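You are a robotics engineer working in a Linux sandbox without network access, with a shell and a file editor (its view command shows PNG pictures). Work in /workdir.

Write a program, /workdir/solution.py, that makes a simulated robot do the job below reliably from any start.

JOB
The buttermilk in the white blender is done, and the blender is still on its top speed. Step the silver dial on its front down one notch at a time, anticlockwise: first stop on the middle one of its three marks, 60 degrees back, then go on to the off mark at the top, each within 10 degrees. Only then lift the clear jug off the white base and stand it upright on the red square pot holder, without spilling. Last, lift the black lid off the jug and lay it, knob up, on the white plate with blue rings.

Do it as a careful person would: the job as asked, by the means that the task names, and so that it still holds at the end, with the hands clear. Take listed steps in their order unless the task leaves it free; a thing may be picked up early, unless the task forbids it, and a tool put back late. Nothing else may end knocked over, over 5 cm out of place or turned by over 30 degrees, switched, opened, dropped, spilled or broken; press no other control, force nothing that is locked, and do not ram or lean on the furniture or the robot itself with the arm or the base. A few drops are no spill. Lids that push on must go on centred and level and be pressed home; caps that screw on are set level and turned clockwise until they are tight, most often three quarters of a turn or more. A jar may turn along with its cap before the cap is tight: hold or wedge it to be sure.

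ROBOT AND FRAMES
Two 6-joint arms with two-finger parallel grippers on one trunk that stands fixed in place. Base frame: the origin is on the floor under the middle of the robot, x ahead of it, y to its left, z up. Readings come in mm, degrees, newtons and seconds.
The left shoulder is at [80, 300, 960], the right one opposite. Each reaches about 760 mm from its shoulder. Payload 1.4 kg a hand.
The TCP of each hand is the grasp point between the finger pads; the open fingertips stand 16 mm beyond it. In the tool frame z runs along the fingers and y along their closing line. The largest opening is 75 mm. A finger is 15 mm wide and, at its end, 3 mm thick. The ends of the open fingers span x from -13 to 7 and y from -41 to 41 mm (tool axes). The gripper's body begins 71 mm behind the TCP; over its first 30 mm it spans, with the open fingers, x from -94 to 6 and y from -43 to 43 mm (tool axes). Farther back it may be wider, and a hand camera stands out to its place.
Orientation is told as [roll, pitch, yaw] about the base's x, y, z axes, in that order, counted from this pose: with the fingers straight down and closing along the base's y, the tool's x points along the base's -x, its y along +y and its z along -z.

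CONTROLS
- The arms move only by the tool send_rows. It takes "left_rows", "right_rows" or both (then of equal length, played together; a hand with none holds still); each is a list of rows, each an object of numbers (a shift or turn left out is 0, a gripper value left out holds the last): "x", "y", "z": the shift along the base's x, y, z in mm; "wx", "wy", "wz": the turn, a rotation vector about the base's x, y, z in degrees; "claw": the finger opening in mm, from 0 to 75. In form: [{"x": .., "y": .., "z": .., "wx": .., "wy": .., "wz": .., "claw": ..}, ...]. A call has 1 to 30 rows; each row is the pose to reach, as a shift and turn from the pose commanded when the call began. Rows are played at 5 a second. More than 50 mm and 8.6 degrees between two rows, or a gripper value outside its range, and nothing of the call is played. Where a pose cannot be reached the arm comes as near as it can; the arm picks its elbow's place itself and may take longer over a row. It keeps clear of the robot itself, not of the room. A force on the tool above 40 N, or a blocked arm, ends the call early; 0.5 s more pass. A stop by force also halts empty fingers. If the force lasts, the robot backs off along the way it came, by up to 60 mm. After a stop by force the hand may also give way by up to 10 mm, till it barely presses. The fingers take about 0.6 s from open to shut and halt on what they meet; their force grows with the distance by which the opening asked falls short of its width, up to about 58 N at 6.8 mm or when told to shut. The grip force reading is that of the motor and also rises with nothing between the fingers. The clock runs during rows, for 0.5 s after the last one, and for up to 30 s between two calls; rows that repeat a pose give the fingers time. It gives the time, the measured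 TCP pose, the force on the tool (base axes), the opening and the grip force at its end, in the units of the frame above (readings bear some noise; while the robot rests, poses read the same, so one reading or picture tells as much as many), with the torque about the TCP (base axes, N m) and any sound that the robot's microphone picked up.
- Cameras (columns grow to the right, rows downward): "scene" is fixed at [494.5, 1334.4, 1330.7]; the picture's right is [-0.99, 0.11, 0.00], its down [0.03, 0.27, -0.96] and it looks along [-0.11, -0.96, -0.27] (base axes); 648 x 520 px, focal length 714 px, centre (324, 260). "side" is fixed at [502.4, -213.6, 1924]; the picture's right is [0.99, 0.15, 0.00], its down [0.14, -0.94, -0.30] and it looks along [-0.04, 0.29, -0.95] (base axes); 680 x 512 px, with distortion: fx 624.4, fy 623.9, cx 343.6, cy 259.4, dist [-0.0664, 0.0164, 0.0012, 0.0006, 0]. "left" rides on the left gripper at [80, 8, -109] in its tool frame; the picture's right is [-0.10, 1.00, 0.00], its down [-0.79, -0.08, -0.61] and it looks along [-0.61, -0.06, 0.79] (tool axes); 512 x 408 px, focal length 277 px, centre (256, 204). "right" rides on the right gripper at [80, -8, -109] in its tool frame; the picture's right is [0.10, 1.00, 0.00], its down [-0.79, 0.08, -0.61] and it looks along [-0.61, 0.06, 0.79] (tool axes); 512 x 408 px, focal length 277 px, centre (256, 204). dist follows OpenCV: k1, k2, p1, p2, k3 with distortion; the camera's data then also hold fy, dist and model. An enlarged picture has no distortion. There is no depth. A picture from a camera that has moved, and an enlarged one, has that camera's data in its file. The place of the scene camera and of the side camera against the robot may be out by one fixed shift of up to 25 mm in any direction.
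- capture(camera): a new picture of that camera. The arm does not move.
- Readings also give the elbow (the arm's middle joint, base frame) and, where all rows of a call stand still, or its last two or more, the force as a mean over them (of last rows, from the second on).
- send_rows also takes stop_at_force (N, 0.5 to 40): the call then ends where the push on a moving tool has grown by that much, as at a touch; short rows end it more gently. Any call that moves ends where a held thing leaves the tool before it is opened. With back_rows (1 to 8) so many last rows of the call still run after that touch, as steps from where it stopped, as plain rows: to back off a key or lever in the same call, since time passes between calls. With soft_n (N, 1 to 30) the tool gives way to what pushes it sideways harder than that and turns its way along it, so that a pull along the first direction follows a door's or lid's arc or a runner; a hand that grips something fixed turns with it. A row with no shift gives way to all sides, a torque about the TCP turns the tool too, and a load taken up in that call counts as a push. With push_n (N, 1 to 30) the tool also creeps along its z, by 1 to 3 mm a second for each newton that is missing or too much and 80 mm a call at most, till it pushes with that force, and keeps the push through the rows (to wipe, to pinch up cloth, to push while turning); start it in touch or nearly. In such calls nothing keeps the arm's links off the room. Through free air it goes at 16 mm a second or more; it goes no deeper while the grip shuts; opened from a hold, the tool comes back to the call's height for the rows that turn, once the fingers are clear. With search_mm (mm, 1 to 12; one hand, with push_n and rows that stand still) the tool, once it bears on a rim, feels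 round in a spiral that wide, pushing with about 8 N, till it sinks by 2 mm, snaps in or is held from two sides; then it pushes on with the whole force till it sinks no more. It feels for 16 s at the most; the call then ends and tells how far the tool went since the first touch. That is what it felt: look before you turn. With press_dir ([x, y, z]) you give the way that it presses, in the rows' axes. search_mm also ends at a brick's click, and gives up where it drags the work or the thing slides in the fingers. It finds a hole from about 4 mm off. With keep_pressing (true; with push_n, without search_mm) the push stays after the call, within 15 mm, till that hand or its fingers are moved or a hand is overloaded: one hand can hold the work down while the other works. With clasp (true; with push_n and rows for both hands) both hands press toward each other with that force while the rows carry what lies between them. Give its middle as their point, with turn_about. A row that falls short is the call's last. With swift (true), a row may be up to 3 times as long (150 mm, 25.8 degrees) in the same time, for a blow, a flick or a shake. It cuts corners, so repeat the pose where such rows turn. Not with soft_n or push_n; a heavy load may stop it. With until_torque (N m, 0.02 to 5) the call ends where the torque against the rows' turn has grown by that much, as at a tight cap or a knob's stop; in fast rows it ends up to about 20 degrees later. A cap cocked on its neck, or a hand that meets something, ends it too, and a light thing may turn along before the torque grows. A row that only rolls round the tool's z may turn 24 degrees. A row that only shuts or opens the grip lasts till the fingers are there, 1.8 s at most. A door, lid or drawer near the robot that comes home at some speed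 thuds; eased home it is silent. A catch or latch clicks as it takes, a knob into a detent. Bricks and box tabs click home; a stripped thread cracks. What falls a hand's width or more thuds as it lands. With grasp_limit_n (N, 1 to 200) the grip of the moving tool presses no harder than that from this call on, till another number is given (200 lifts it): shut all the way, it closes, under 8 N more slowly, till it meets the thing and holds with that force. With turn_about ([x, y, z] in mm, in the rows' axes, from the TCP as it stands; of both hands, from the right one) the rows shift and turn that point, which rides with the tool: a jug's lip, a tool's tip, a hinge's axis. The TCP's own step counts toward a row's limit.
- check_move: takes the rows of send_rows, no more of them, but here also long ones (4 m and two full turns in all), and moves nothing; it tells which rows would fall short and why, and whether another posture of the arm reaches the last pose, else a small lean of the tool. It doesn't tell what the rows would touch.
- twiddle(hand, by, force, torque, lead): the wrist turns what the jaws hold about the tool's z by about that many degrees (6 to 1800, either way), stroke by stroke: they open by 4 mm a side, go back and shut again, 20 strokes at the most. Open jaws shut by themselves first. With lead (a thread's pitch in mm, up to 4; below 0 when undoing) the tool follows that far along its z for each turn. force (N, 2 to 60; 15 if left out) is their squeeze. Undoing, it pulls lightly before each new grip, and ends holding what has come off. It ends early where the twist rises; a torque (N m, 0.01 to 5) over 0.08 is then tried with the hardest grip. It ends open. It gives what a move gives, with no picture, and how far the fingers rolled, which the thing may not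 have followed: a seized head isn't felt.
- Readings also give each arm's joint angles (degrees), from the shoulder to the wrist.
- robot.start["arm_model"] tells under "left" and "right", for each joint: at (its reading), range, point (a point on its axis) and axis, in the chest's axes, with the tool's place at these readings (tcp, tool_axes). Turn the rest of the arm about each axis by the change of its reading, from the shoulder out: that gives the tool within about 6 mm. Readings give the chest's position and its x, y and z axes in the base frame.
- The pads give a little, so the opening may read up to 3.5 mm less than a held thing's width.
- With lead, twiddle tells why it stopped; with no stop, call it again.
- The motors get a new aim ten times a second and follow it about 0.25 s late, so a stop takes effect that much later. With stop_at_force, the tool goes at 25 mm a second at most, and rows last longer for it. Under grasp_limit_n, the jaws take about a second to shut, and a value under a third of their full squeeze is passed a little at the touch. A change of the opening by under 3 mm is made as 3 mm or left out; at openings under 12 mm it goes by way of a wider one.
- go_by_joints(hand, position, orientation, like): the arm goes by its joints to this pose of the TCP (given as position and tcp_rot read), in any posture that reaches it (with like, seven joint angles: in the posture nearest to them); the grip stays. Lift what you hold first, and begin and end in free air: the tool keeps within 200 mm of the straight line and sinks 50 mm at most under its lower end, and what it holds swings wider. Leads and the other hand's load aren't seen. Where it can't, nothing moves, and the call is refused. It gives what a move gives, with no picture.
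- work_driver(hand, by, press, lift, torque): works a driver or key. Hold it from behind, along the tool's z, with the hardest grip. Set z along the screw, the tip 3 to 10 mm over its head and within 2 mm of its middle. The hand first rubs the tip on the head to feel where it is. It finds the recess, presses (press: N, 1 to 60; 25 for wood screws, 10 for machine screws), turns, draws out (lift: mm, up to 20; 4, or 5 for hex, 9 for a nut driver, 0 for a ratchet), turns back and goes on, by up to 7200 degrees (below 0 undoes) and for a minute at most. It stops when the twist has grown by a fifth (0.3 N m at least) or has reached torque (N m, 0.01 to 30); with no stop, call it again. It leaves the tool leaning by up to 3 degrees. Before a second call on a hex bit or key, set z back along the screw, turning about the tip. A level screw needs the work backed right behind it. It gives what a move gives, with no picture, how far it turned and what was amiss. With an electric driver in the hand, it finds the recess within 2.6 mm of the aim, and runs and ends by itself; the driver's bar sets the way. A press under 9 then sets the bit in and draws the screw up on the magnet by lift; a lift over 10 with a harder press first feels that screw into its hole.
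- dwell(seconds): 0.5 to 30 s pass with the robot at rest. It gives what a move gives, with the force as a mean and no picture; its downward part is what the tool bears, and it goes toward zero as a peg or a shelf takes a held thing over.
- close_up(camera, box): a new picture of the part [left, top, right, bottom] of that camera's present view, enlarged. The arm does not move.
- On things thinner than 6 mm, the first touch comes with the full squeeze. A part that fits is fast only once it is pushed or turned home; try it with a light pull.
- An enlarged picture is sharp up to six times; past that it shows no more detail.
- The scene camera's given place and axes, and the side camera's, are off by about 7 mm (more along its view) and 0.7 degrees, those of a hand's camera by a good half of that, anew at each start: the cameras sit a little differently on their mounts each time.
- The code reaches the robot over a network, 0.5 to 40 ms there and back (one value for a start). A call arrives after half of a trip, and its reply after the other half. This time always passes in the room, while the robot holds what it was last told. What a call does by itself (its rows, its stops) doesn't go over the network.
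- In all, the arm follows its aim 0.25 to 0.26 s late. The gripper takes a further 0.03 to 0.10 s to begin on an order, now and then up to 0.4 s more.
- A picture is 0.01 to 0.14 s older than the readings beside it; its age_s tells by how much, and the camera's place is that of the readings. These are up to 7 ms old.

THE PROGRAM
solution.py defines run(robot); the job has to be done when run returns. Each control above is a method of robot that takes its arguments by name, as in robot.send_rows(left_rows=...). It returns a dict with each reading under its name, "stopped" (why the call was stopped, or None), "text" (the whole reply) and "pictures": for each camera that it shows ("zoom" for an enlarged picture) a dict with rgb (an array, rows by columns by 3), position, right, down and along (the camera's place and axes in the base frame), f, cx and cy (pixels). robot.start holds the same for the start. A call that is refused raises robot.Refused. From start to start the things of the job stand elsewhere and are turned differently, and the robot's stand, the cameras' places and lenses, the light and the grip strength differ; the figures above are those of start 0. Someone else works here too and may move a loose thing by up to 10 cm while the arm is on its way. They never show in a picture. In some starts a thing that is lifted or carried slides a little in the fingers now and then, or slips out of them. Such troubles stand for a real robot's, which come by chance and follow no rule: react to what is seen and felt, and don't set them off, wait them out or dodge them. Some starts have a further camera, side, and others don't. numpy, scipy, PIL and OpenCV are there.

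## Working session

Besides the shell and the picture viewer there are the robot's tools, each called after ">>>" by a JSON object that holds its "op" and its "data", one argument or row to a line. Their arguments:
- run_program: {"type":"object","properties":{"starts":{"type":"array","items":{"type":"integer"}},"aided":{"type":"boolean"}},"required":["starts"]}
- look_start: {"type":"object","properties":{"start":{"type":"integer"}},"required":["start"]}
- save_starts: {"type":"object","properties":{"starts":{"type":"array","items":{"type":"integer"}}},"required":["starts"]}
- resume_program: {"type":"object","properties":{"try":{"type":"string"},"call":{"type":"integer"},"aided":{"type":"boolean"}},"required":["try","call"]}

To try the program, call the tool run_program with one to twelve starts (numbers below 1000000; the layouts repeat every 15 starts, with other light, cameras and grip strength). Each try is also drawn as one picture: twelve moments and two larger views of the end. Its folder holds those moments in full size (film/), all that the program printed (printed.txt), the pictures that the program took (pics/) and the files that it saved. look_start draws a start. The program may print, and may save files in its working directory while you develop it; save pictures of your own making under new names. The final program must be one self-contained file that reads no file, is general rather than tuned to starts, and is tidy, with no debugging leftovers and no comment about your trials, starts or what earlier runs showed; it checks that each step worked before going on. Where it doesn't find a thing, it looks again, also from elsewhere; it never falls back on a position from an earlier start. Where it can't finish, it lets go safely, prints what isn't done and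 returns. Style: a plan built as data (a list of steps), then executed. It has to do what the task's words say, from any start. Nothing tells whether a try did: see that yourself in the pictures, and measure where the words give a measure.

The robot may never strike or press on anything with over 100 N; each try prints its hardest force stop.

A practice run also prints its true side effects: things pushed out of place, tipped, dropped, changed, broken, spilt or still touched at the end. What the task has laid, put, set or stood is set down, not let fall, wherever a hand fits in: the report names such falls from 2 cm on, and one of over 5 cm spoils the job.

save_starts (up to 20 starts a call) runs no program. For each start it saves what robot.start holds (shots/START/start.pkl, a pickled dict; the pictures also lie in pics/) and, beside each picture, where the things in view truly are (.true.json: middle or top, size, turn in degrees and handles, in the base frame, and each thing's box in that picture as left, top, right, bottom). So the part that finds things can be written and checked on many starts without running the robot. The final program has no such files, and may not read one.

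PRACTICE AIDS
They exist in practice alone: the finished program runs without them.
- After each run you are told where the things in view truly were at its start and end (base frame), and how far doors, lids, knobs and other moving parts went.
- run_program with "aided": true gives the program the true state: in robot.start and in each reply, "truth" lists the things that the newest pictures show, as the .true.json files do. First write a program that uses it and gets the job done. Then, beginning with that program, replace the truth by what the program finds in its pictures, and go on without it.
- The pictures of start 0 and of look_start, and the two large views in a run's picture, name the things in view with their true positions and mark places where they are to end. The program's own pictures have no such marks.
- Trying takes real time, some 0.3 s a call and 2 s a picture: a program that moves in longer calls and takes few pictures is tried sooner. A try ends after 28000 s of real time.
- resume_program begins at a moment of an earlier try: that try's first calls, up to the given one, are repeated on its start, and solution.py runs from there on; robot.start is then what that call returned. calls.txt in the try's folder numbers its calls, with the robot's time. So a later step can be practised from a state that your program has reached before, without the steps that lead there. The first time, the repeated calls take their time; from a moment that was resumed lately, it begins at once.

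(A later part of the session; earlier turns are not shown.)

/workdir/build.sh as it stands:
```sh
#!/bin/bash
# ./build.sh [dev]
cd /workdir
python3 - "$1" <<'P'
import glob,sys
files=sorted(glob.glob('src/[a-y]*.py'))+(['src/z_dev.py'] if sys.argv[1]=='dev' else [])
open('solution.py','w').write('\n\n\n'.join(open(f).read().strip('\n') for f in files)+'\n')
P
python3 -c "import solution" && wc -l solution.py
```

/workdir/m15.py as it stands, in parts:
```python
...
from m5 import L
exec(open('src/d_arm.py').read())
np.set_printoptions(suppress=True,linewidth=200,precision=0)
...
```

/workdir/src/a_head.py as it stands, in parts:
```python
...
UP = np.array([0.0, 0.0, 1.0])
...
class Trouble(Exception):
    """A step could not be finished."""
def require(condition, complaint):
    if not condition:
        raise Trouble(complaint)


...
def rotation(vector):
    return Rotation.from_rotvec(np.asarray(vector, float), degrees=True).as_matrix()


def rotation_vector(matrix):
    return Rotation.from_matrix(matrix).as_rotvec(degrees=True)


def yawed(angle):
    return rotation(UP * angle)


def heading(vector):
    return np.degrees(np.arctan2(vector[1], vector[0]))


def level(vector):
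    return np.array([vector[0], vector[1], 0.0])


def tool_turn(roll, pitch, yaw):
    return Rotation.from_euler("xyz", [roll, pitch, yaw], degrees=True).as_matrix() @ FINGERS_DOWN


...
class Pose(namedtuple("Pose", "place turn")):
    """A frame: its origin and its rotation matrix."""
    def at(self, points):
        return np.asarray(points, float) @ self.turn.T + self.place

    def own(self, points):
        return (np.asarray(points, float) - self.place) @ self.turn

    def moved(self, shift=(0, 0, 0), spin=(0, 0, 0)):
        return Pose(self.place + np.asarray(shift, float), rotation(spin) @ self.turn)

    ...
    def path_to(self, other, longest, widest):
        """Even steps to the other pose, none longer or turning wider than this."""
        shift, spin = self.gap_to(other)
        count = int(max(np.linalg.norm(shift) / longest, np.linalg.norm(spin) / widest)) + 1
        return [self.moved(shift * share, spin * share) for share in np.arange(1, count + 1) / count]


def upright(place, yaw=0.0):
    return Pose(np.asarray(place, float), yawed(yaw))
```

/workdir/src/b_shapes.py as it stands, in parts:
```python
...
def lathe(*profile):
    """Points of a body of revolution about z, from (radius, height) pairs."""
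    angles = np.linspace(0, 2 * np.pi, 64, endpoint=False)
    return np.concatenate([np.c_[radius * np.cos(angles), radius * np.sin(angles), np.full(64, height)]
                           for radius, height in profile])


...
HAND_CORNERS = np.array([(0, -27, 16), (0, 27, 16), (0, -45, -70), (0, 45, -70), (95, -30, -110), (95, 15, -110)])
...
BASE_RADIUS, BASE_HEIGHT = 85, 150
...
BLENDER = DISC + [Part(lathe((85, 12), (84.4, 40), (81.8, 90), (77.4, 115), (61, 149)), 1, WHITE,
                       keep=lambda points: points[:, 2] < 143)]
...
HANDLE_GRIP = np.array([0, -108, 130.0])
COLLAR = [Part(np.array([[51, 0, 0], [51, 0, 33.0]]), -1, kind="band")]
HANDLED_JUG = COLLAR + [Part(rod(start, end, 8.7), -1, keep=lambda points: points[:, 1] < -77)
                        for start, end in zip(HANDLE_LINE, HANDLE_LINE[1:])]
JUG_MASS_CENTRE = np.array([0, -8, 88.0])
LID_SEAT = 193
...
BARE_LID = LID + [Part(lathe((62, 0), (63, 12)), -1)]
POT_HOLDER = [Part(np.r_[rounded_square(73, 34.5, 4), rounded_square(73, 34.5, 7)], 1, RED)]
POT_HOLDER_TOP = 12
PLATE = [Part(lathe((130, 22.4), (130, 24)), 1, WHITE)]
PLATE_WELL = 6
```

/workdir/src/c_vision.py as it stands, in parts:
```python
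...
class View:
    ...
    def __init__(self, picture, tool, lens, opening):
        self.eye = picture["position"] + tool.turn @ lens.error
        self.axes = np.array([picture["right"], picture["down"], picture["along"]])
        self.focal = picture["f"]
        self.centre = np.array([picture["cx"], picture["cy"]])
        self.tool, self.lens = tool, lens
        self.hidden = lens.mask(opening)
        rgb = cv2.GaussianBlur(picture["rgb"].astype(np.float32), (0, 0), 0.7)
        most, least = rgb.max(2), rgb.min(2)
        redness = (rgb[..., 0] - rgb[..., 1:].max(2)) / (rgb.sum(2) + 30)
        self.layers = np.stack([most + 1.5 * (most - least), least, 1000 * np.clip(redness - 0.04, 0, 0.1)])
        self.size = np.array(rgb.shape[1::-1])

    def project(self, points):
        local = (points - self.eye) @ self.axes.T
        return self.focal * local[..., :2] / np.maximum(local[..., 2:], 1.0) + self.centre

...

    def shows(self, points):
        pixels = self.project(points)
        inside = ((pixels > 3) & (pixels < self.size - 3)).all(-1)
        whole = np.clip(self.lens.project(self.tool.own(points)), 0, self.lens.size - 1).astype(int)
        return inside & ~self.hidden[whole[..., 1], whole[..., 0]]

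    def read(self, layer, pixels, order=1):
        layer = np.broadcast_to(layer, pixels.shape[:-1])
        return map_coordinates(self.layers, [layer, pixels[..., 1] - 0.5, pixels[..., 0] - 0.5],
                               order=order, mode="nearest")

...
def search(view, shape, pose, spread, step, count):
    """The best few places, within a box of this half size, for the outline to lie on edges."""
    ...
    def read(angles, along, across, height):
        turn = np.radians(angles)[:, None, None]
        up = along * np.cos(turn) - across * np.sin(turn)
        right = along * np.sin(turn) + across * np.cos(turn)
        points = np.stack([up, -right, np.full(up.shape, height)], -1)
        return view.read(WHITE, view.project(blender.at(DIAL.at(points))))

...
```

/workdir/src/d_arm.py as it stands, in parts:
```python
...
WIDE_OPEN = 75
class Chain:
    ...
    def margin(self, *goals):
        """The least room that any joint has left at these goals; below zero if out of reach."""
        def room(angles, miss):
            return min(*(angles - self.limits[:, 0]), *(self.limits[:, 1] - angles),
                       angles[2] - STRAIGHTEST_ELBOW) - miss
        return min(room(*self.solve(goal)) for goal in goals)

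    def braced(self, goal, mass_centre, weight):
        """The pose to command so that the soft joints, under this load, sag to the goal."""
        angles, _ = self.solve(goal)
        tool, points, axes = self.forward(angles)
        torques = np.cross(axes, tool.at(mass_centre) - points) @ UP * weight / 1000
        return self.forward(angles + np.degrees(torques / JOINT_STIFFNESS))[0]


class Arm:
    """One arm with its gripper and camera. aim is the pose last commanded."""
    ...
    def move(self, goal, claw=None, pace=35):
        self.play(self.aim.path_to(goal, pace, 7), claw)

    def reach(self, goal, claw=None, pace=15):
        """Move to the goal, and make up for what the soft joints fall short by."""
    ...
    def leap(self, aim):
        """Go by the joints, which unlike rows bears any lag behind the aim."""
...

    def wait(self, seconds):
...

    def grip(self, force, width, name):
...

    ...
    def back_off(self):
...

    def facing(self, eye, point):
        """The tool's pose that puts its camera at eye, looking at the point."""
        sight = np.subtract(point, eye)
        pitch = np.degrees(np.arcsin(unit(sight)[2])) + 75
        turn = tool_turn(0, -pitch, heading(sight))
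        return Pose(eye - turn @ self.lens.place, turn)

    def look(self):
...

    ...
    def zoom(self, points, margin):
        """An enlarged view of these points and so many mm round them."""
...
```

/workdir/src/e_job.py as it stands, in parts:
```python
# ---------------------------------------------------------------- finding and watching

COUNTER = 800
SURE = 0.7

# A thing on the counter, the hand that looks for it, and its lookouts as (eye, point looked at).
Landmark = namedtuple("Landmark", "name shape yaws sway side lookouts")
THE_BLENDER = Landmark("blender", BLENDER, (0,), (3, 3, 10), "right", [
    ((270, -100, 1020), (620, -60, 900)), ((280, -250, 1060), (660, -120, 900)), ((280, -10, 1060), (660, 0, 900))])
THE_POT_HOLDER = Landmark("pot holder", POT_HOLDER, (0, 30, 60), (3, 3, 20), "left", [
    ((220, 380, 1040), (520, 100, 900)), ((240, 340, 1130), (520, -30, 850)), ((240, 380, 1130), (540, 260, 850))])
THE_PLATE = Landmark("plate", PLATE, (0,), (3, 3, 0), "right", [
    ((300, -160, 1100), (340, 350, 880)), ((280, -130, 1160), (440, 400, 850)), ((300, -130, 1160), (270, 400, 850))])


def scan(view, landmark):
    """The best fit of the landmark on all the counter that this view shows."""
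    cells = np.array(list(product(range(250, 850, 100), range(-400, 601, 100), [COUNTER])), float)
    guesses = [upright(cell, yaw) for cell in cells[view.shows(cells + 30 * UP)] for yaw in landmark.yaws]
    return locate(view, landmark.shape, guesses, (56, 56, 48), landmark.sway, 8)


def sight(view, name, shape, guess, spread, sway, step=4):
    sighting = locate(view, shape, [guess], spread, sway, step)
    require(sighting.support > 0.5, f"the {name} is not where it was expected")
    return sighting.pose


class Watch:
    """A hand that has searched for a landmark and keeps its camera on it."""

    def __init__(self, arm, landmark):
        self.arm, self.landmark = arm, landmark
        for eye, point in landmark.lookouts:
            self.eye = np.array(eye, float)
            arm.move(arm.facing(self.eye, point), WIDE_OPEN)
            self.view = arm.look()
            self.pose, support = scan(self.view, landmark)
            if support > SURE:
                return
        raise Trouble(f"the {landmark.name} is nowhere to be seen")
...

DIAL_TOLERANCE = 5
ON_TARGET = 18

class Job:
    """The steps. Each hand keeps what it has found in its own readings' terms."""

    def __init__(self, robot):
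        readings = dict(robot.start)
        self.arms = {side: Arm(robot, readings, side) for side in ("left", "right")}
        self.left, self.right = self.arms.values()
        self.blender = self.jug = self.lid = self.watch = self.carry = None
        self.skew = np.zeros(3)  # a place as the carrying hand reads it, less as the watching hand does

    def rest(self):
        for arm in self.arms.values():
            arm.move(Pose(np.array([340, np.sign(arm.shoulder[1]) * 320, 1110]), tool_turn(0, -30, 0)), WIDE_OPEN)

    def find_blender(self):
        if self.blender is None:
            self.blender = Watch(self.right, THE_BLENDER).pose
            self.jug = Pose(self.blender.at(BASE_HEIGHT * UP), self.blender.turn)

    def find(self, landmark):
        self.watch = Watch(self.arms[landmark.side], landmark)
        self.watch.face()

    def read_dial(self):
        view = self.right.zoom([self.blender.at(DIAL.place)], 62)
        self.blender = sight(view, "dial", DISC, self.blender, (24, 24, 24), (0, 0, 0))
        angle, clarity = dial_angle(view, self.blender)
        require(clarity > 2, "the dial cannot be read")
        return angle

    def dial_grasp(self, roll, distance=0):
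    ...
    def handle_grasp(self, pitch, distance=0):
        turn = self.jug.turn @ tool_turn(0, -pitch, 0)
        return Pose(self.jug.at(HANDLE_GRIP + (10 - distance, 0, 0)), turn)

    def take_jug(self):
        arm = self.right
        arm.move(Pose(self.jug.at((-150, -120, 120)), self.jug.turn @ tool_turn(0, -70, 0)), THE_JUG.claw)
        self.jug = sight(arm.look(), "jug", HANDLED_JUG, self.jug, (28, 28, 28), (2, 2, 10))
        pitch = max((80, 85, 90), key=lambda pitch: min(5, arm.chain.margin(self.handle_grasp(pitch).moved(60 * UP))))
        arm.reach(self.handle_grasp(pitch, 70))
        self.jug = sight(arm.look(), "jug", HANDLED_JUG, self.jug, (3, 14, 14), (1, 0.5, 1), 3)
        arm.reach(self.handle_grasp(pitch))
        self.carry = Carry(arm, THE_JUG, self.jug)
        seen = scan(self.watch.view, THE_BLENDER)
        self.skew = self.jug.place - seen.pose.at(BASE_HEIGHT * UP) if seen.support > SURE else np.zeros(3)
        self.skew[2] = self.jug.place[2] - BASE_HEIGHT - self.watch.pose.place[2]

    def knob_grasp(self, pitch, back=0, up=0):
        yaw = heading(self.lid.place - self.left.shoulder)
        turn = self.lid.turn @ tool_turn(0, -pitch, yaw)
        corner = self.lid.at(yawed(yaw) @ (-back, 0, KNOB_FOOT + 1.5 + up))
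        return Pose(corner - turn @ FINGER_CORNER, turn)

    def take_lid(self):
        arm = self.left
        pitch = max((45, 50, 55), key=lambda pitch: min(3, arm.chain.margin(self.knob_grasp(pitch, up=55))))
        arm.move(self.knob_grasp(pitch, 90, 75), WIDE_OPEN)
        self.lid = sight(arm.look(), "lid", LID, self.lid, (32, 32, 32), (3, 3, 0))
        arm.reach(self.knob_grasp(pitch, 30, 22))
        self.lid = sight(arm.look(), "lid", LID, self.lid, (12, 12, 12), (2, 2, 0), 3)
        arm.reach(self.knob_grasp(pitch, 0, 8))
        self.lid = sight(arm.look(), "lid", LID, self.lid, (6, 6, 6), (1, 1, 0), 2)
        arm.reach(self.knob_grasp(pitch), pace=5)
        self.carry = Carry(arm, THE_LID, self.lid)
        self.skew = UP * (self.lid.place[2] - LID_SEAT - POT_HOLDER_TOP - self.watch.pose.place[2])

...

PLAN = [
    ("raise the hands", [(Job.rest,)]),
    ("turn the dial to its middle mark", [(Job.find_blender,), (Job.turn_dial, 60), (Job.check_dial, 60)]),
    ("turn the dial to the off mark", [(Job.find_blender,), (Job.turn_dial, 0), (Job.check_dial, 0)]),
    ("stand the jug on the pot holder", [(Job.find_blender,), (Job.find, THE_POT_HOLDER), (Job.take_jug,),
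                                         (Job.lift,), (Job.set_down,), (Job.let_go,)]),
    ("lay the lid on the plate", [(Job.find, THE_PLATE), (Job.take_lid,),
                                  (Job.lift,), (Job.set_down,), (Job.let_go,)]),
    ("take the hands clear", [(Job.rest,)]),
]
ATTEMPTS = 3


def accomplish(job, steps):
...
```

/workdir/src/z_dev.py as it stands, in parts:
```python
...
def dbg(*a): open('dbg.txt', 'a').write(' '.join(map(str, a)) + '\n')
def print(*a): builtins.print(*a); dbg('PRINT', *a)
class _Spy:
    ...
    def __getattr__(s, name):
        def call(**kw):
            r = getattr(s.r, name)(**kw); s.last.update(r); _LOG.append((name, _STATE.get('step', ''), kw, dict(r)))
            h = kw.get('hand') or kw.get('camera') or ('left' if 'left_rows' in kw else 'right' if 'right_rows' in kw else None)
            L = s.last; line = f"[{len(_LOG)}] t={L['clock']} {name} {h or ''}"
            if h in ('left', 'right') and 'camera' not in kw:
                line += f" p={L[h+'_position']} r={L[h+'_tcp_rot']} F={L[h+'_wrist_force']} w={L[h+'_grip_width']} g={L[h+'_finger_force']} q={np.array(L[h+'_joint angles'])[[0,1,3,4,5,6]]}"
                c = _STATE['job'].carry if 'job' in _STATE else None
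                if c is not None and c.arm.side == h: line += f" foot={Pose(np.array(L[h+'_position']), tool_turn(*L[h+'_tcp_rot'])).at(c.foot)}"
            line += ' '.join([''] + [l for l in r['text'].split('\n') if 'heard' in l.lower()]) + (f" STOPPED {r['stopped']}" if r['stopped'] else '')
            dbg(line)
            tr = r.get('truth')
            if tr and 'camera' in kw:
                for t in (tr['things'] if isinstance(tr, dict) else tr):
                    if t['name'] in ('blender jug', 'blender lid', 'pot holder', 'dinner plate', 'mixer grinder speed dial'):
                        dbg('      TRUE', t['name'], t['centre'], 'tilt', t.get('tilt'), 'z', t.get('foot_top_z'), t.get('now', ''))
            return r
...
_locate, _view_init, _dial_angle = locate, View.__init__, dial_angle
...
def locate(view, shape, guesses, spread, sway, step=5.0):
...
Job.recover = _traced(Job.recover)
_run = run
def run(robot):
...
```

View /workdir/v/a.png

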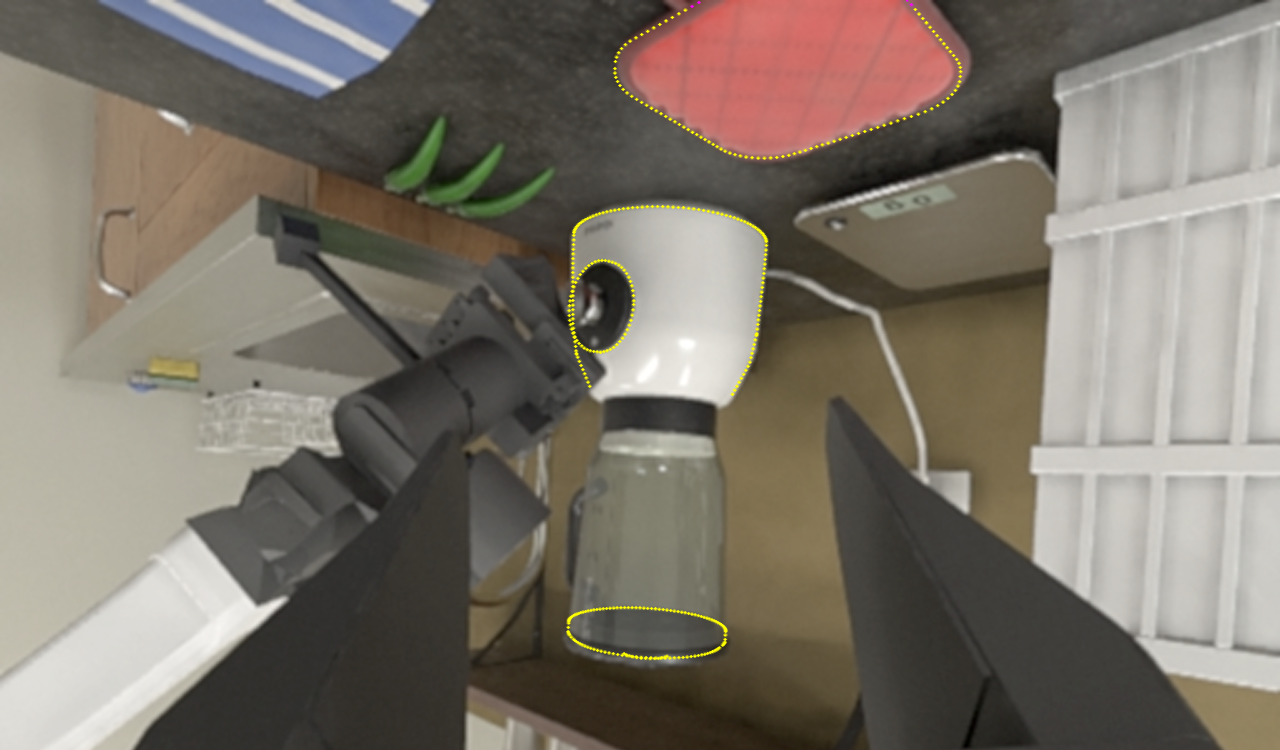

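```bash
cd /workdir && python3 - <<'E'
s=open('src/e_job.py').read()
a=s.index('# ---------------------------------------------------------------- finding and watching'); b=s.index('DIAL_TOLERANCE = 5')
new='''# ---------------------------------------------------------------- finding and watching

COUNTER = 800
SURE = 0.7

# A thing on the counter, the hand that looks for it, and its lookouts as (eye, point looked at).
Landmark = namedtuple("Landmark", "name shape yaws sway side lookouts")
THE_BLENDER = Landmark("blender", BLENDER, (0,), (5, 5, 10), "right", [
    ((270, -100, 1020), (620, -60, 900)), ((280, -250, 1060), (660, -120, 900)), ((280, -10, 1060), (660, 0, 900))])
THE_POT_HOLDER = Landmark("pot holder", POT_HOLDER, (0, 30, 60), (6, 6, 20), "left", [
    ((230, 370, 1070), (510, 110, 810)), ((240, 340, 1130), (520, -30, 810)), ((240, 380, 1130), (540, 260, 810))])
THE_PLATE = Landmark("plate", PLATE, (0,), (6, 6, 0), "right", [
    ((300, -160, 1100), (340, 350, 810)), ((280, -130, 1160), (440, 400, 810)), ((300, -130, 1160), (270, 400, 810))])


def scan(view, landmark):
    """The best fit of the landmark on all the counter that this view shows."""
    cells = np.array(list(product(range(250, 850, 100), range(-400, 601, 100), [COUNTER])), float)
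    guesses = [upright(cell, yaw) for cell in cells[view.shows(cells + 30 * UP)] for yaw in landmark.yaws]
    return locate(view, landmark.shape, guesses, (56, 56, 56), landmark.sway, 8)


def sight(view, name, shape, guess, spread, sway, step=4):
    sighting = locate(view, shape, [guess], spread, sway, step)
    require(sighting.support > 0.5, f"the {name} is not where it was expected")
    return sighting.pose


def search_for(arm, landmark):
    """Look from one lookout after another. Gives the landmark's pose and where it was seen from."""
    for eye, point in landmark.lookouts:
        arm.leap(arm.facing(eye, point))
        arm.wait(0.5)
        pose, support = scan(arm.look(), landmark)
        if support > SURE:
            return pose, eye
    raise Trouble(f"the {landmark.name} is nowhere to be seen")


class Watch:
    """A hand that keeps its camera on the landmark on which the other hand sets something down."""

    def __init__(self, arm, landmark):
        self.arm, self.landmark = arm, landmark
        self.find()

    def find(self):
        arm, landmark = self.arm, self.landmark
        self.pose, eye = search_for(arm, landmark)
        arm.leap(arm.facing(eye, self.pose.place + 25 * UP))
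        arm.wait(0.5)
        self.pose = sight(arm.zoom(self.rim, 30), landmark.name, landmark.shape, self.pose, (24, 24, 24), landmark.sway)

    @property
    def rim(self):
        return self.pose.at(self.landmark.shape[0].points)

    @property
    def frame(self):
        """The landmark's place, with axes that are level as the landmark shows the counter to be."""
        return Pose(self.pose.place, rotation(np.degrees(np.cross(UP, self.pose.turn[:, 2]))))

    def still_sees(self, view):
        pose, support = locate(view, self.landmark.shape, [self.pose], (12, 12, 0), (0, 0, self.landmark.sway[2]), 4)
        if support > SURE:
            self.pose = pose
        return support > SURE

    def spot(self, cargo, offset, spread):
        """The cargo's offset from the landmark, expected about here. None if the landmark has moved."""
        frame = self.frame
        guess = Pose(frame.at(offset), frame.turn)
        view = self.arm.zoom([*self.rim, *guess.at(lathe((cargo.radius, 0), (cargo.radius, 35)))], 30)
        pose = sight(view, cargo.name, cargo.shape, guess, [spread] * 3, (4, 4, 0))
        view.cover(pose.at(lathe((cargo.radius, -5), (cargo.radius + 15, 200))))
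        return self.frame.own(pose.place) if self.still_sees(view) else None


# ---------------------------------------------------------------- carrying

# weight, force: N. width: of the part gripped. droop: how far the load rolls the hand beyond its
# readings. pace: the longest step of a carry. lift: its height. seat: the foot's height over the
# counter at the end. heights: where the way down pauses for a look. touch: the lag at a landing.
Cargo = namedtuple("Cargo", "name shape radius weight mass_centre force width claw droop pace lift seat heights touch")
THE_JUG = Cargo("jug", COLLAR, 56, 9.6, JUG_MASS_CENTRE, 200, 17, 46, 4, 25, 70, POT_HOLDER_TOP, (110, 45), 26)
THE_LID = Cargo("lid", BARE_LID, 76, 1.0, 20 * UP, 30, 50, WIDE_OPEN, 0, 50, 45, PLATE_WELL, (65, 30), 11)


class Carry:
    """A thing in a hand. Places are those of its foot; swing is its yaw since it was gripped."""

    def __init__(self, arm, cargo, pose):
        arm.grip(cargo.force, cargo.width, cargo.name)
        self.arm, self.cargo, self.pose = arm, cargo, pose
        self.grasp = arm.pose
        self.foot = self.grasp.own(pose.place)
        self.mass_centre = self.grasp.own(pose.at(cargo.mass_centre))
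        self.aim = upright(pose.place)
        self.lags = []

    @property
    def place(self):
        return self.arm.pose.at(self.foot)

    @property
    def held(self):
        return self.arm.opening > self.cargo.width / 2

    def tool_for(self, aim, droop=0.0):
        turn = aim.turn @ rotation(self.pose.turn[:, 0] * droop) @ self.grasp.turn
        return Pose(aim.place - turn @ self.foot, turn)

    def bear(self, aim, share=1.0, droop=None):
        tool = self.tool_for(aim, self.cargo.droop if droop is None else droop)
        self.arm.leap(self.arm.chain.braced(tool, self.mass_centre, share * self.cargo.weight))
        self.aim = aim
        if abs(self.arm.opening - self.cargo.width) > 4:
            self.arm.wait(1)
        require(self.held, f"the {self.cargo.name} slipped out of the fingers")

    def go(self, place, swing=None):
        """Carry it in short steps. The arm's friction leaves it within a band about each aim."""
        lag = np.mean(self.lags) if self.lags else 0.0
        goal = Pose(place - UP * lag, self.aim.turn if swing is None else yawed(swing))
        for aim in self.aim.path_to(goal, self.cargo.pace, 8):
            self.bear(aim)
            if self.place[2] > self.pose.place[2] + 15:
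                self.lags.append(self.place[2] - aim.place[2])

    def take_weight(self):
        for share in (0.45, 0.9):
            self.bear(self.aim, share, share * self.cargo.droop)

    def rise(self):
        """Go up till the foot is well clear of where the thing stood."""
        top = self.pose.place[2] + self.cargo.lift
        self.go(level(self.aim.place) + UP * top)
        for _ in range(5):
            if self.place[2] > top - self.cargo.touch:
                return
            self.bear(self.aim.moved(20 * UP))
        raise Trouble(f"the {self.cargo.name} does not come up")

    def land(self):
        """Lower it till the hand no longer follows its aim."""
        for _ in range(24):
            self.bear(self.aim.moved(-UP * self.cargo.touch / 3))
            if self.place[2] - self.aim.place[2] > np.mean(self.lags) + self.cargo.touch:
                return
        raise Trouble(f"the {self.cargo.name} meets nothing to stand on")

    def let_go(self):
        """Hand over the weight, open and draw back. Gives the thing's pose."""
        for share in (0.5, 0.0):
            self.bear(Pose(self.place, self.aim.turn), share, share * self.cargo.droop)
        rest = Pose(self.place, self.aim.turn @ self.pose.turn)
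        self.arm.release(self.cargo.claw)
        self.arm.back_off()
        return rest


# ---------------------------------------------------------------- the job

'''
s=s[:a]+new+s[b:]
a=s.index('class Job:'); b=s.index('    def read_dial(self):')
s=s[:a]+'''class Job:
    """The steps. What a hand has found is kept in terms of that hand's own readings."""

    def __init__(self, robot):
        readings = dict(robot.start)
        self.arms = {side: Arm(robot, readings, side) for side in ("left", "right")}
        self.left, self.right = self.arms.values()
        self.blender = self.jug = self.lid = self.watch = self.carry = None
        self.target = None  # the watched landmark's place, for the hand that carries

    def rest(self, *sides):
        for side in sides:
            arm = self.arms[side]
            arm.move(Pose(np.array([340, np.sign(arm.shoulder[1]) * 320, 1110]), tool_turn(0, -30, 0)), WIDE_OPEN)

    def find_blender(self):
        if self.blender is None:
            self.blender, _ = search_for(self.right, THE_BLENDER)

    def watch_over(self, landmark):
        self.watch = Watch(self.arms[landmark.side], landmark)

'''+s[b:]
a=s.index('    def take_jug(self):'); b=s.index('    def knob_grasp(')
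s=s[:a]+'''    def take_jug(self):
        arm = self.right
        if self.jug is None:
            self.jug = Pose(self.blender.at(BASE_HEIGHT * UP), self.blender.turn)
        self.target = self.watch.pose.place
        seen, support = scan(self.left.look(), THE_BLENDER)
        if support > SURE:
            self.target = self.blender.at(seen.own(self.target) * [1, 1, 0])
        arm.move(Pose(self.jug.at((-150, -120, 120)), self.jug.turn @ tool_turn(0, -70, 0)), THE_JUG.claw)
        self.jug = sight(arm.look(), "jug", HANDLED_JUG, self.jug, (28, 28, 28), (2, 2, 10))
        pitch = max((85, 90), key=lambda pitch: min(5, arm.chain.margin(self.handle_grasp(pitch).moved(70 * UP))))
        arm.reach(self.handle_grasp(pitch, 70))
        self.jug = sight(arm.look(), "jug", HANDLED_JUG, self.jug, (3, 14, 14), (1, 0.5, 1), 3)
        arm.reach(self.handle_grasp(pitch))
        self.carry = Carry(arm, THE_JUG, self.jug)

'''+s[b:]
a=s.index('        self.skew = UP * (self.lid.place[2]'); b=s.index('PLAN = [')
s=s[:a]+'''        self.target = level(self.watch.pose.place) + UP * (self.lid.place[2] - LID_SEAT - POT_HOLDER_TOP)

    def best_swing(self):
        """The swing that leaves most room to the joints, and between the hand and the blender."""
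        carry, arm = self.carry, self.carry.arm
        natural = heading(self.target - arm.shoulder) - heading(carry.pose.place - arm.shoulder)

        def merit(swing):
            tool = carry.tool_for(upright(self.target + carry.cargo.seat * UP, swing))
            joints = arm.chain.margin(tool, tool.moved(-60 * tool.turn[:, 2]), tool.moved(UP * (carry.place - self.target)))
            gaps = np.linalg.norm((tool.at(HAND_CORNERS) - self.blender.place)[:, :2], axis=1) - BASE_RADIUS
            return min(joints, (gaps.min() - 10) / 3 if arm is self.right else 12, 12) - abs(swing - natural) / 15
        return max(range(-60, 81, 10), key=merit)

    def carry_over(self):
        self.carry.rise()
        self.carry.go(level(self.target) + UP * (self.carry.pose.place[2] + self.carry.cargo.lift), self.best_swing())

    def lift(self):
        self.carry.take_weight()
        self.carry_over()

    def measure(self, spread=40):
        """The cargo's offset from its seat, as the watching hand sees it."""
        carry = self.carry
        carry.arm.wait(0.5)
        offset = self.watch.spot(carry.cargo, carry.place - self.target, spread)
        if offset is None:
            return None
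        self.target = carry.place - offset
        return offset - carry.cargo.seat * UP

    def lower(self):
        """Bring the cargo down on the landmark. Gives up at once if the landmark has been moved."""
        carry, cargo = self.carry, self.carry.cargo
        if not self.watch.still_sees(self.watch.arm.zoom(self.watch.rim, 30)):
            return False
        for height in cargo.heights + cargo.heights[-1:] * 3:
            carry.go(self.target + UP * (cargo.seat + height))
            miss = self.measure()
            if miss is None:
                return False
            if height == cargo.heights[-1] and np.hypot(*miss[:2]) < 8:
                break
        carry.bear(carry.aim.moved(-level(miss)))
        carry.land()
        miss = self.measure(16)
        return miss is not None and np.linalg.norm(miss) < ON_TARGET

    def set_down(self):
        for _ in range(3):
            if self.lower():
                return
            self.carry.rise()
            before = self.watch.pose.place
            self.watch.find()
            self.target = self.target + level(self.watch.pose.place - before)
            self.carry_over()
        raise Trouble(f"the {self.carry.cargo.name} does not come to rest on the {self.watch.landmark.name}")

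    def release(self):
        carry, self.carry = self.carry, None
        rest = carry.let_go()
        if carry.cargo is THE_JUG:
            self.jug = rest
        else:
            self.lid = rest

    def check_placed(self, cargo):
        offset = self.watch.spot(cargo, cargo.seat * UP, 24)
        require(offset is not None and np.linalg.norm(offset - cargo.seat * UP) < ON_TARGET,
                f"the {cargo.name} is not squarely on the {self.watch.landmark.name}")
        if cargo is THE_JUG:
            self.lid = upright(self.watch.frame.at(offset + LID_SEAT * UP))

    def recover(self):
        """Set down what is in a hand where it was bound, and draw both hands away."""
        if self.carry is not None and self.carry.held:
            self.carry_over()
            self.carry.go(self.target + UP * self.carry.cargo.heights[0])
            self.carry.land()
            self.release()
        self.carry = None
        for arm in self.arms.values():
            arm.release(min(WIDE_OPEN, arm.opening + 25))
            arm.back_off()
        self.rest(*self.arms)
        self.blender = None


'''+s[b:]
a=s.index('PLAN = ['); b=s.index('ATTEMPTS = 3')
s=s[:a]+'''PLAN = [
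    ("raise the hands", [(Job.rest, "left", "right")]),
    ("turn the dial to its middle mark", [(Job.find_blender,), (Job.turn_dial, 60), (Job.check_dial, 60)]),
    ("turn the dial to the off mark", [(Job.find_blender,), (Job.turn_dial, 0), (Job.check_dial, 0)]),
    ("stand the jug on the pot holder", [
        (Job.find_blender,), (Job.watch_over, THE_POT_HOLDER), (Job.take_jug,), (Job.lift,), (Job.set_down,),
        (Job.release,), (Job.check_placed, THE_JUG)]),
    ("lay the lid on the plate", [
        (Job.rest, "right"), (Job.watch_over, THE_PLATE), (Job.take_lid,), (Job.lift,), (Job.set_down,),
        (Job.release,), (Job.check_placed, THE_LID)]),
    ("take the hands clear", [(Job.rest, "left", "right")]),
]
'''+s[b:]
s=s.replace("HANDLE_GRIP + (10 - distance, 0, 0)","HANDLE_GRIP + (6 - distance, 0, 0)")
open('src/e_job.py','w').write(s)

s=open('src/c_vision.py').read()
s=s.replace('''        self.size = np.array(rgb.shape[1::-1])

''','''        self.size = np.array(rgb.shape[1::-1])
        self.covered = np.zeros(rgb.shape[:2], np.uint8)

''')
s=s.replace('''    def shows(self, points):
        pixels = self.project(points)
        inside = ((pixels > 3) & (pixels < self.size - 3)).all(-1)
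        whole = np.clip(self.lens.project(self.tool.own(points)), 0, self.lens.size - 1).astype(int)
        return inside & ~self.hidden[whole[..., 1], whole[..., 0]]
''','''    def cover(self, points):
        """Leave out what lies behind the convex body with these corners."""
        cv2.fillConvexPoly(self.covered, cv2.convexHull(self.project(points).astype(np.int32)), 1)

    def shows(self, points):
        pixels = np.clip(self.project(points), 0, self.size - 1).astype(int)
        inside = ((pixels > 2) & (pixels < self.size - 3)).all(-1)
        whole = np.clip(self.lens.project(self.tool.own(points)), 0, self.lens.size - 1).astype(int)
        return inside & ~self.hidden[whole[..., 1], whole[..., 0]] & (self.covered[pixels[..., 1], pixels[..., 0]] == 0)
''')
open('src/c_vision.py','w').write(s)
s=open('src/d_arm.py').read()
s=s.replace("return Pose(eye - turn @ self.lens.place, turn)","return Pose(np.array(eye) - turn @ self.lens.place, turn)")
s=s.replace('''        """The tool's pose that puts its camera at eye, looking at the point."""''','''        """The tool's pose that puts its camera at eye, with the point in the part clear of the fingers."""''')
open('src/d_arm.py','w').write(s)
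s=open('src/z_dev.py').read()
s=s.replace("dbg('      TRUE', t['name'], t['centre'], 'tilt', t.get('tilt'), 'z', t.get('foot_top_z'), t.get('now', ''))","dbg('      TRUE', t['name'], t['centre'], 'tilt', t.get('tilt'), 'yaw', t.get('yaw'), 'z', t.get('foot_top_z'), t.get('now', ''), t.get('handles', ''))")
s=s.replace("_run = run","""SNAP = True
_bear = Carry.bear
def _snap(c):
    if SNAP and c.cargo is THE_JUG:
        tool = c.arm.pose; guess = Pose(c.place, tool.turn @ c.grasp.turn.T @ c.pose.turn)
        s = _locate(c.arm.look(), HANDLED_JUG, [guess], (15, 6, 15), (8, 8, 8), 3)
        dbg(f"    in hand {s.support:.2f} handle at {tool.own(s.pose.at(HANDLE_GRIP))} turned {rotation_vector(guess.turn.T @ s.pose.turn)}")
def bear(c, aim, *a):
    if not hasattr(c, 'n'): c.n = 0; _snap(c)
    _bear(c, aim, *a); c.n += 1; dbg(f"      aim {aim.place} lag {c.place - aim.place}")
    if c.n % 2 == 0: _snap(c)
Carry.bear = bear
_run = run""")
open('src/z_dev.py','w').write(s)
E
./build.sh dev
```

```text
971 solution.py
```

>>> {"op": "run_program", "data": {
  "starts": [10,1],
  "aided": true
}}

```text
start 10: the program ran to its end; ended at 342 s after 329 calls; force stops 0; side effects: mixer lid is still touched; picture: runs/016_start10/film.png
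truly, at the start (base frame, mm): mixer grinder speed dial middle [577.0, -60.0, 885.0], turned to 120.0 degrees (shut 0.0, open 120.0); blender jug middle [670.0, -85.0, 1053.0], turned -90.0 degrees; pot holder middle [521.0, 151.0, 806.0], turned 91.0 degrees; blender lid middle [670.0, -60.0, 1162.0], turned -90.0 degrees; dinner plate middle [319.0, 403.0, 812.0], turned -177.0 degrees; tongs middle [515.0, 425.0, 815.0], turned -87.0 degrees; chilli middle [450.0, -100.0, 810.0], turned -80.0 degrees; chilli middle [485.0, -100.0, 810.0], turned -88.0 degrees; chilli middle [520.0, -100.0, 810.0], turned -96.0 degrees; oil spoon middle [565.0, 500.0, 807.0], turned 82.0 degrees; dish cloth middle [303.0, -3.0, 801.0], its own corners [[224.0, 82.0, 801.0], [219.0, -77.0, 801.0], [378.0, -84.0, 801.0], [383.0, 75.0, 801.0]], 100% lying open; lid middle [722.0, 437.0, 940.0], turned -72.0 degrees; wooden spatula middle [687.0, 506.0, 869.0], turned -178.0 degrees; mixer grinder middle [670.0, -60.0, 875.0], turned -90.0 degrees; kitchen scale tare button middle [694.0, 90.0, 819.0], slid to -0.0 (shut 0.0, open 2.0); steel oil bowl middle [688.0, 534.0, 831.0], turned -90.0 degrees
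truly, at the end (base frame, mm): mixer grinder speed dial middle [577.0, -60.0, 885.0], turned to 0.3 degrees (shut 0.0, open 120.0); blender jug middle [532.0, 144.0, 913.0], turned -75.0 degrees; pot holder middle [524.0, 154.0, 806.0], turned 91.0 degrees; blender lid middle [334.0, 406.0, 823.0], turned -33.0 degrees; dinner plate middle [319.0, 403.0, 812.0], turned -177.0 degrees; tongs middle [515.0, 425.0, 815.0], turned -87.0 degrees; oil spoon middle [565.0, 500.0, 807.0], turned 82.0 degrees; dish cloth middle [303.0, -3.0, 801.0], its own corners [[224.0, 82.0, 801.0], [219.0, -77.0, 801.0], [378.0, -84.0, 801.0], [383.0, 75.0, 801.0]], 100% lying open; chutney bowl middle [450.0, 700.0, 820.0], turned -90.0 degrees; chilli middle [450.0, -100.0, 810.0], turned -80.0 degrees; chilli middle [485.0, -100.0, 810.0], turned -88.0 degrees; chilli middle [520.0, -100.0, 810.0], turned -96.0 degrees; wooden spatula middle [687.0, 506.0, 869.0], turned -178.0 degrees; steel oil bowl middle [688.0, 534.0, 831.0], turned -90.0 degrees; oil jar middle [722.0, 437.0, 874.0], turned -72.0 degrees; mixer grinder drive middle [670.0, -60.0, 946.0], turned to 108888.7 degrees (shut 0.0, open 180.0)
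truly, parts that move: mixer grinder speed dial turns from 0 (shut) to 120 (open) degrees: 120 at the start, 0.3 to 120 on the way, 0.3 at the end; kitchen scale tare button slides from 0 (shut) to 2 (open) mm: -0 at the start, -0 to -0 on the way, -0 at the end; mixer grinder drive turns from 0 (shut) to 180 (open) degrees: 108889 at the start, 108889 to 108889 on the way, 108889 at the end; spice rack drawer slides from 0 (shut) to 70 (open) mm: 0 at the start, 0 to 0 on the way, 0 at the end; right burner knob turns from 0 (shut) to 170 (open) degrees: 0 at the start, 0 to 0 on the way, 0 at the end
Trouble: the lid is not where it was expected.
Trouble while drawing back: the left arm refused: it found no way there; nothing moved.
Trouble: the lid is not where it was expected.
Trouble while drawing back: the left arm refused: it found no way there; nothing moved.
Trouble: the lid is not where it was expected.
Trouble while drawing back: the left arm refused: it found no way there; nothing moved.
Not done: lay the lid on the plate; take the hands clear.

start 1: the program ran to its end; ended at 171 s after 181 calls; force stops 0; side effects: none; picture: runs/016_start1/film.png
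truly, at the start (base frame, mm): mixer grinder speed dial middle [627.0, -10.0, 885.0], turned to 120.0 degrees (shut 0.0, open 120.0); blender jug middle [720.0, -35.0, 1053.0], turned -90.0 degrees; pot holder middle [530.0, 150.0, 806.0], turned -90.0 degrees; blender lid middle [720.0, -10.0, 1162.0], turned -90.0 degrees; dinner plate middle [357.0, 383.0, 812.0], turned 6.0 degrees; tongs middle [565.0, 475.0, 815.0], turned -87.0 degrees; dish cloth middle [353.0, 47.0, 801.0], its own corners [[274.0, 132.0, 801.0], [269.0, -27.0, 801.0], [428.0, -34.0, 801.0], [433.0, 125.0, 801.0]], 100% lying open; chilli middle [500.0, -50.0, 810.0], turned -80.0 degrees; chilli middle [535.0, -50.0, 810.0], turned -88.0 degrees; top right drawers drawer middle [491.0, 100.0, 688.0], slid to 0.0 (shut 0.0, open 475.0); chilli middle [570.0, -50.0, 810.0], turned -96.0 degrees; cinnamon jar middle [735.0, 355.0, 923.0], turned 180.0 degrees; lid middle [735.0, 355.0, 957.0], turned 180.0 degrees; oil spoon middle [615.0, 550.0, 807.0], turned 82.0 degrees; paprika jar middle [740.0, 355.0, 1045.0], turned 180.0 degrees; kitchen scale tare button middle [744.0, 140.0, 819.0], slid to -0.0 (shut 0.0, open 2.0)
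truly, at the end (base frame, mm): mixer grinder speed dial middle [627.0, -10.0, 885.0], turned to 0.1 degrees (shut 0.0, open 120.0); blender jug middle [522.0, 145.0, 913.0], turned -59.0 degrees; pot holder middle [532.0, 151.0, 806.0], turned -90.0 degrees; blender lid middle [368.0, 398.0, 823.0], turned -18.0 degrees; dinner plate middle [357.0, 383.0, 812.0], turned 6.0 degrees; tongs middle [565.0, 475.0, 815.0], turned -87.0 degrees; lid middle [740.0, 355.0, 1079.0], turned 180.0 degrees; dish cloth middle [353.0, 47.0, 801.0], its own corners [[274.0, 132.0, 801.0], [269.0, -27.0, 801.0], [428.0, -34.0, 801.0], [433.0, 125.0, 801.0]], 100% lying open; paprika jar middle [740.0, 355.0, 1045.0], turned 180.0 degrees; chilli middle [500.0, -50.0, 810.0], turned -80.0 degrees; lid middle [735.0, 355.0, 957.0], turned 180.0 degrees; chilli middle [535.0, -50.0, 810.0], turned -88.0 degrees; cinnamon jar middle [735.0, 355.0, 923.0], turned 180.0 degrees
truly, parts that move: mixer grinder speed dial turns from 0 (shut) to 120 (open) degrees: 120 at the start, 0.1 to 120 on the way, 0.1 at the end; top right drawers drawer slides from 0 (shut) to 475 (open) mm: 0 at the start, 0 to 0 on the way, 0 at the end; kitchen scale tare button slides from 0 (shut) to 2 (open) mm: -0 at the start, -0 to -0 on the way, -0 at the end; mixer grinder drive turns from 0 (shut) to 180 (open) degrees: 107439 at the start, 107439 to 107439 on the way, 107439 at the end
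Done.
```

```bash
cd /workdir && cat > sh.py <<'E'
"""python3 sh.py RUN START from to [regex to drop]: compact part of dbg.txt between step names"""
import sys,re
L=open(f'runs/{sys.argv[1]}_start{sys.argv[2]}/dbg.txt').read().split('\n')
def idx(k,start=0):
    n,_,c=k.partition(':'); hits=[i for i,l in enumerate(L) if l.startswith('== '+n) and i>=start]
    return hits[int(c or 0)] if len(hits)>int(c or 0) else len(L)
a=idx(sys.argv[3]); b=idx(sys.argv[4],a+1)
drop=sys.argv[5] if len(sys.argv)>5 else '^$'
for l in L[a:b]:
    if re.search(drop,l): continue
    l=re.sub(r' q=\[.*?\]| F=\[.*?\]|go_by_|send_| \d+\.\ds$|blender |,','',l); l=re.sub(r'(\d)\.0\b',r'\1',l); l=re.sub(r'\s+',' ',l); print(l[:170])
E
python3 sh.py 016 10 lift check_placed 'capture right|TRUE (pot|dinner|mixer|blender lid)|dwell|joints right'
```

```text
== lift
 TRUE jug [676 -87 1053] tilt 0 yaw -85 z [950 1155] [[684 -169 1077]]
 in hand 0.55 handle at [ 2. -0.4 1.3] turned [0.4 2.5 2. ]
 aim [677. -57.5 963.1] lag [ 2.5 -2.7 4.8]
 aim [677. -57.5 963.1] lag [4.6 0.8 9.4]
 TRUE jug [678 -89 1053] tilt 3 yaw -84 z [946 1161] [[686 -173 1074]]
 in hand 0.55 handle at [ 1.8 -0.8 2.2] turned [0.4 3.4 1.5]
 aim [677. -57.5 986.5] lag [ 1. -0.3 -11.4]
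 aim [ 677. -57.5 1009.8] lag [ 3. 0.4 -10.6]
 TRUE jug [678 -90 1077] tilt 3 yaw -84 z [968 1187] [[687 -173 1097]]
 in hand 0.55 handle at [ 2.3 -0.6 1.6] turned [0.4 2.7 1.9]
 aim [ 677. -57.5 1033.1] lag [ 2.8 1.1 -9.9]
 aim [ 663.2 -37. 1034.1] lag [ 5.7 0.5 -7.4]
 TRUE jug [668 -69 1104] tilt 3 yaw -83 z [995 1213] [[678 -153 1124]]
 in hand 0.55 handle at [ 2.2 -0.2 1.8] turned [0.3 2.7 2.3]
 aim [ 649.4 -16.5 1035. ] lag [ 4.1 -0.8 -8.7]
 aim [ 635.6 4.1 1035.9] lag [ 3.3 0.7 -11.1]
 TRUE jug [639 -27 1103] tilt 3 yaw -81 z [994 1212] [[652 -110 1124]]
 in hand 0.55 handle at [1.4 0. 0.8] turned [-0.5 1.2 2.6]
 aim [ 621.8 24.6 1036.9] lag [ 4.5 -0.3 -8.7]
 aim [ 608. 45.2 1037.8] lag [ 3.9 1.2 -9.4]
 TRUE jug [613 13 1106] tilt 3 yaw -80 z [997 1215] [[629 -69 1127]]
 in hand 0.54 handle at [ 2. 0.8 -2.6] turned [-1.5 1. 1.6]
 aim [ 594.2 65.7 1038.7] lag [ 3.7 1.2 -8.1]
 aim [ 580.4 86.3 1039.7] lag [ 3.7 2.1 -7.9]
 TRUE jug [585 55 1109] tilt 3 yaw -78 z [1001 1217] [[604 -27 1130]]
 in hand 0.56 handle at [ 2.6 0. -0.3] turned [0.5 0.7 2.8]
 aim [ 566.6 106.8 1040.6] lag [ 3.4 1.7 -8.4]
 aim [ 552.8 127.3 1041.5] lag [ 2.2 0.7 -10.1]
 TRUE jug [556 95 1109] tilt 2 yaw -76 z [1002 1216] [[578 14 1131]]
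 in hand 0.55 handle at [ 2.8 -0.5 -0.7] turned [0.8 0.3 2.6]
 aim [ 539. 147.9 1042.5] lag [ 1.6 -0.3 -4.2]
 aim [ 525.3 168.4 1043.4] lag [-0.6 -0.4 2.9]
 TRUE jug [526 133 1123] tilt 3 yaw -74 z [1016 1230] [[549 52 1144]]
 in hand 0.56 handle at [ 2.2 -0.4 -0.1] turned [0.6 0.7 2.8]
== set_down
[76] t=83.8 close_up left
 TRUE jug [526 133 1123] tilt 3 yaw -74 z [1016 1230] [[549 52 1144]]
 fit POT_HOLDER 0.98 at [549.9 165.2 837.7] moved [-0.9 0.2 -0.1] rot [ 2.1 -6.7 -1.1]
 aim [ 525.3 168.4 1023.2] lag [ 0.6 1.6 11.4]
 aim [ 525.3 168.4 1003. ] lag [-0.5 0.4 9.9]
 TRUE jug [526 133 1090] tilt 2 yaw -74 z [983 1197] [[549 52 1111]]
 in hand 0.56 handle at [ 2.2 -0.6 -0.6] turned [0.5 0.7 2.4]
 aim [525.3 168.4 982.8] lag [-0.4 0.1 13.6]
 aim [525.3 168.4 962.6] lag [-0. 1.5 11.3]
 TRUE jug [527 133 1051] tilt 3 yaw -74 z [944 1158] [[550 53 1072]]
 in hand 0.56 handle at [ 2.3 -0.6 -0.1] turned [0.6 0.7 2.8]
 aim [525.3 168.4 942.4] lag [ 0.1 1.5 11. ]
[85] t=90.1 close_up left
 TRUE jug [526 133 1031] tilt 3 yaw -74 z [924 1138] [[550 52 1052]]
 fit COLLAR 0.91 at [529.2 163.3 958.5] moved [ -4.3 1.6 -19. ] rot [ 4.3 -7.3 0.1]
 fit POT_HOLDER 0.96 at [549.6 165.5 837.6] moved [-0.3 0.3 -0. ] rot [ 2.1 -6.7 -1.1]
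 aim [527.3 168.2 925.7] lag [-0.2 1.9 12.6]
 TRUE jug [528 133 1016] tilt 3 yaw -74 z [909 1123] [[551 53 1037]]
 in hand 0.56 handle at [ 1.9 -0.5 -0.6] turned [0.3 0.6 1.9]
 aim [529.4 168. 908.9] lag [-0. 1.6 12.5]
 aim [531.4 167.8 892.2] lag [ 0.8 2.7 12.6]
 TRUE jug [533 133 983] tilt 3 yaw -74 z [875 1090] [[556 52 1003]]
 in hand 0.55 handle at [ 2.1 -0.9 1.5] turned [0.7 2.8 2.4]
[92] t=94.6 close_up left
 TRUE jug [533 133 982] tilt 3 yaw -74 z [875 1090] [[556 52 1003]]
 fit COLLAR 0.94 at [553.1 156. 900.7] moved [ 11.3 -9.3 -10.4] rot [ 4.5 -4. 0.2]
 fit POT_HOLDER 0.96 at [549.2 165.3 837.6] moved [-0.4 -0.2 -0.1] rot [ 2.1 -6.7 -1.1]
 aim [521. 177.3 903.5] lag [ 1.3 0. -0.7]
[95] t=96.9 close_up left
 TRUE jug [525 139 979] tilt 2 yaw -74 z [873 1086] [[549 58 1000]]
 fit COLLAR 0.93 at [538.2 167.7 902.2] moved [-4.8 4.3 4.8] rot [ 4.8 -4.9 0.2]
 fit POT_HOLDER 0.96 at [549.7 165.2 837.6] moved [ 0.6 -0. 0.1] rot [ 2.1 -6.7 -1.3]
 aim [524.9 172.6 903.5] lag [-1.2 3.2 -1.3]
 TRUE jug [525 140 979] tilt 2 yaw -74 z [872 1086] [[549 59 1000]]
 in hand 0.56 handle at [ 1.9 -0.3 0.3] turned [0. 0.6 3.8]
 aim [524.9 172.6 894.9] lag [ 1.5 4.1 10.4]
 aim [524.9 172.6 886.2] lag [ 1.5 3.6 14.6]
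 TRUE jug [527 138 977] tilt 3 yaw -74 z [870 1085] [[550 58 998]]
 in hand 0.57 handle at [ 2. -0. 3.2] turned [-0.2 4.1 1.6]
 aim [524.9 172.6 877.5] lag [ 1. 3.7 14. ]
 aim [524.9 172.6 868.9] lag [ 1. 3.3 12.7]
 TRUE jug [527 138 959] tilt 3 yaw -74 z [851 1066] [[550 57 979]]
 in hand 0.56 handle at [2. 0. 2.9] turned [-0.1 4.2 1.5]
 aim [524.9 172.6 860.2] lag [ 2. 3.6 13.2]
 aim [524.9 172.6 851.5] lag [ 1.7 3.8 12.7]
 TRUE jug [527 138 941] tilt 3 yaw -74 z [834 1049] [[550 57 962]]
 in hand 0.55 handle at [ 2.1 -0.2 2.6] turned [-0. 3.9 1.7]
 aim [524.9 172.6 842.9] lag [ 2.5 3.9 13.5]
 aim [524.9 172.6 834.2] lag [ 3. 4.1 12.8]
 TRUE jug [528 138 924] tilt 3 yaw -74 z [817 1032] [[551 57 945]]
 in hand 0.55 handle at [ 2. -0.3 2.7] turned [-0.1 4.3 1.7]
 aim [524.9 172.6 825.5] lag [ 2. 4.2 12.2]
 aim [524.9 172.6 816.9] lag [ 5.2 6.3 19.2]
 TRUE jug [529 139 914] tilt 4 yaw -74 z [804 1023] [[552 58 933]]
 in hand 0.55 handle at [ 1.5 -0.2 3.3] turned [-0.2 4.4 1.7]
 aim [524.9 172.6 808.2] lag [ 6.7 8. 28.7]
[115] t=109.5 close_up left
 TRUE jug [530 140 914] tilt 4 yaw -74 z [803 1025] [[553 59 933]]
 fit COLLAR 0.93 at [549.8 180.2 842.9] moved [-5.8 7.2 4.6] rot [ 7.7 -8.3 0.3]
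 fit POT_HOLDER 0.97 at [552.7 168.6 838.1] moved [3. 3.3 0.5] rot [ 2. -6.7 -1. ]
== release
 aim [531.6 180.6 836.9] lag [-2.9 0.7 -5.4]
 TRUE jug [533 145 913] tilt 1 yaw -74 z [808 1018] [[557 65 936]]
 in hand 0.56 handle at [ 2.5 -0.8 2.1] turned [0.9 3.8 1.6]
 aim [528.7 181.3 831.5] lag [-2.3 -1.2 -4.8]
[119] t=113.3 rows right p=[551.1 70.2 953.6] r=[16.4 -85.5 -6] w=45.5 g=0.1
[120] t=114.9 rows right p=[488.9 62.3 954.9] r=[7 -85.2 3.9] w=45.6 g=0.1
```

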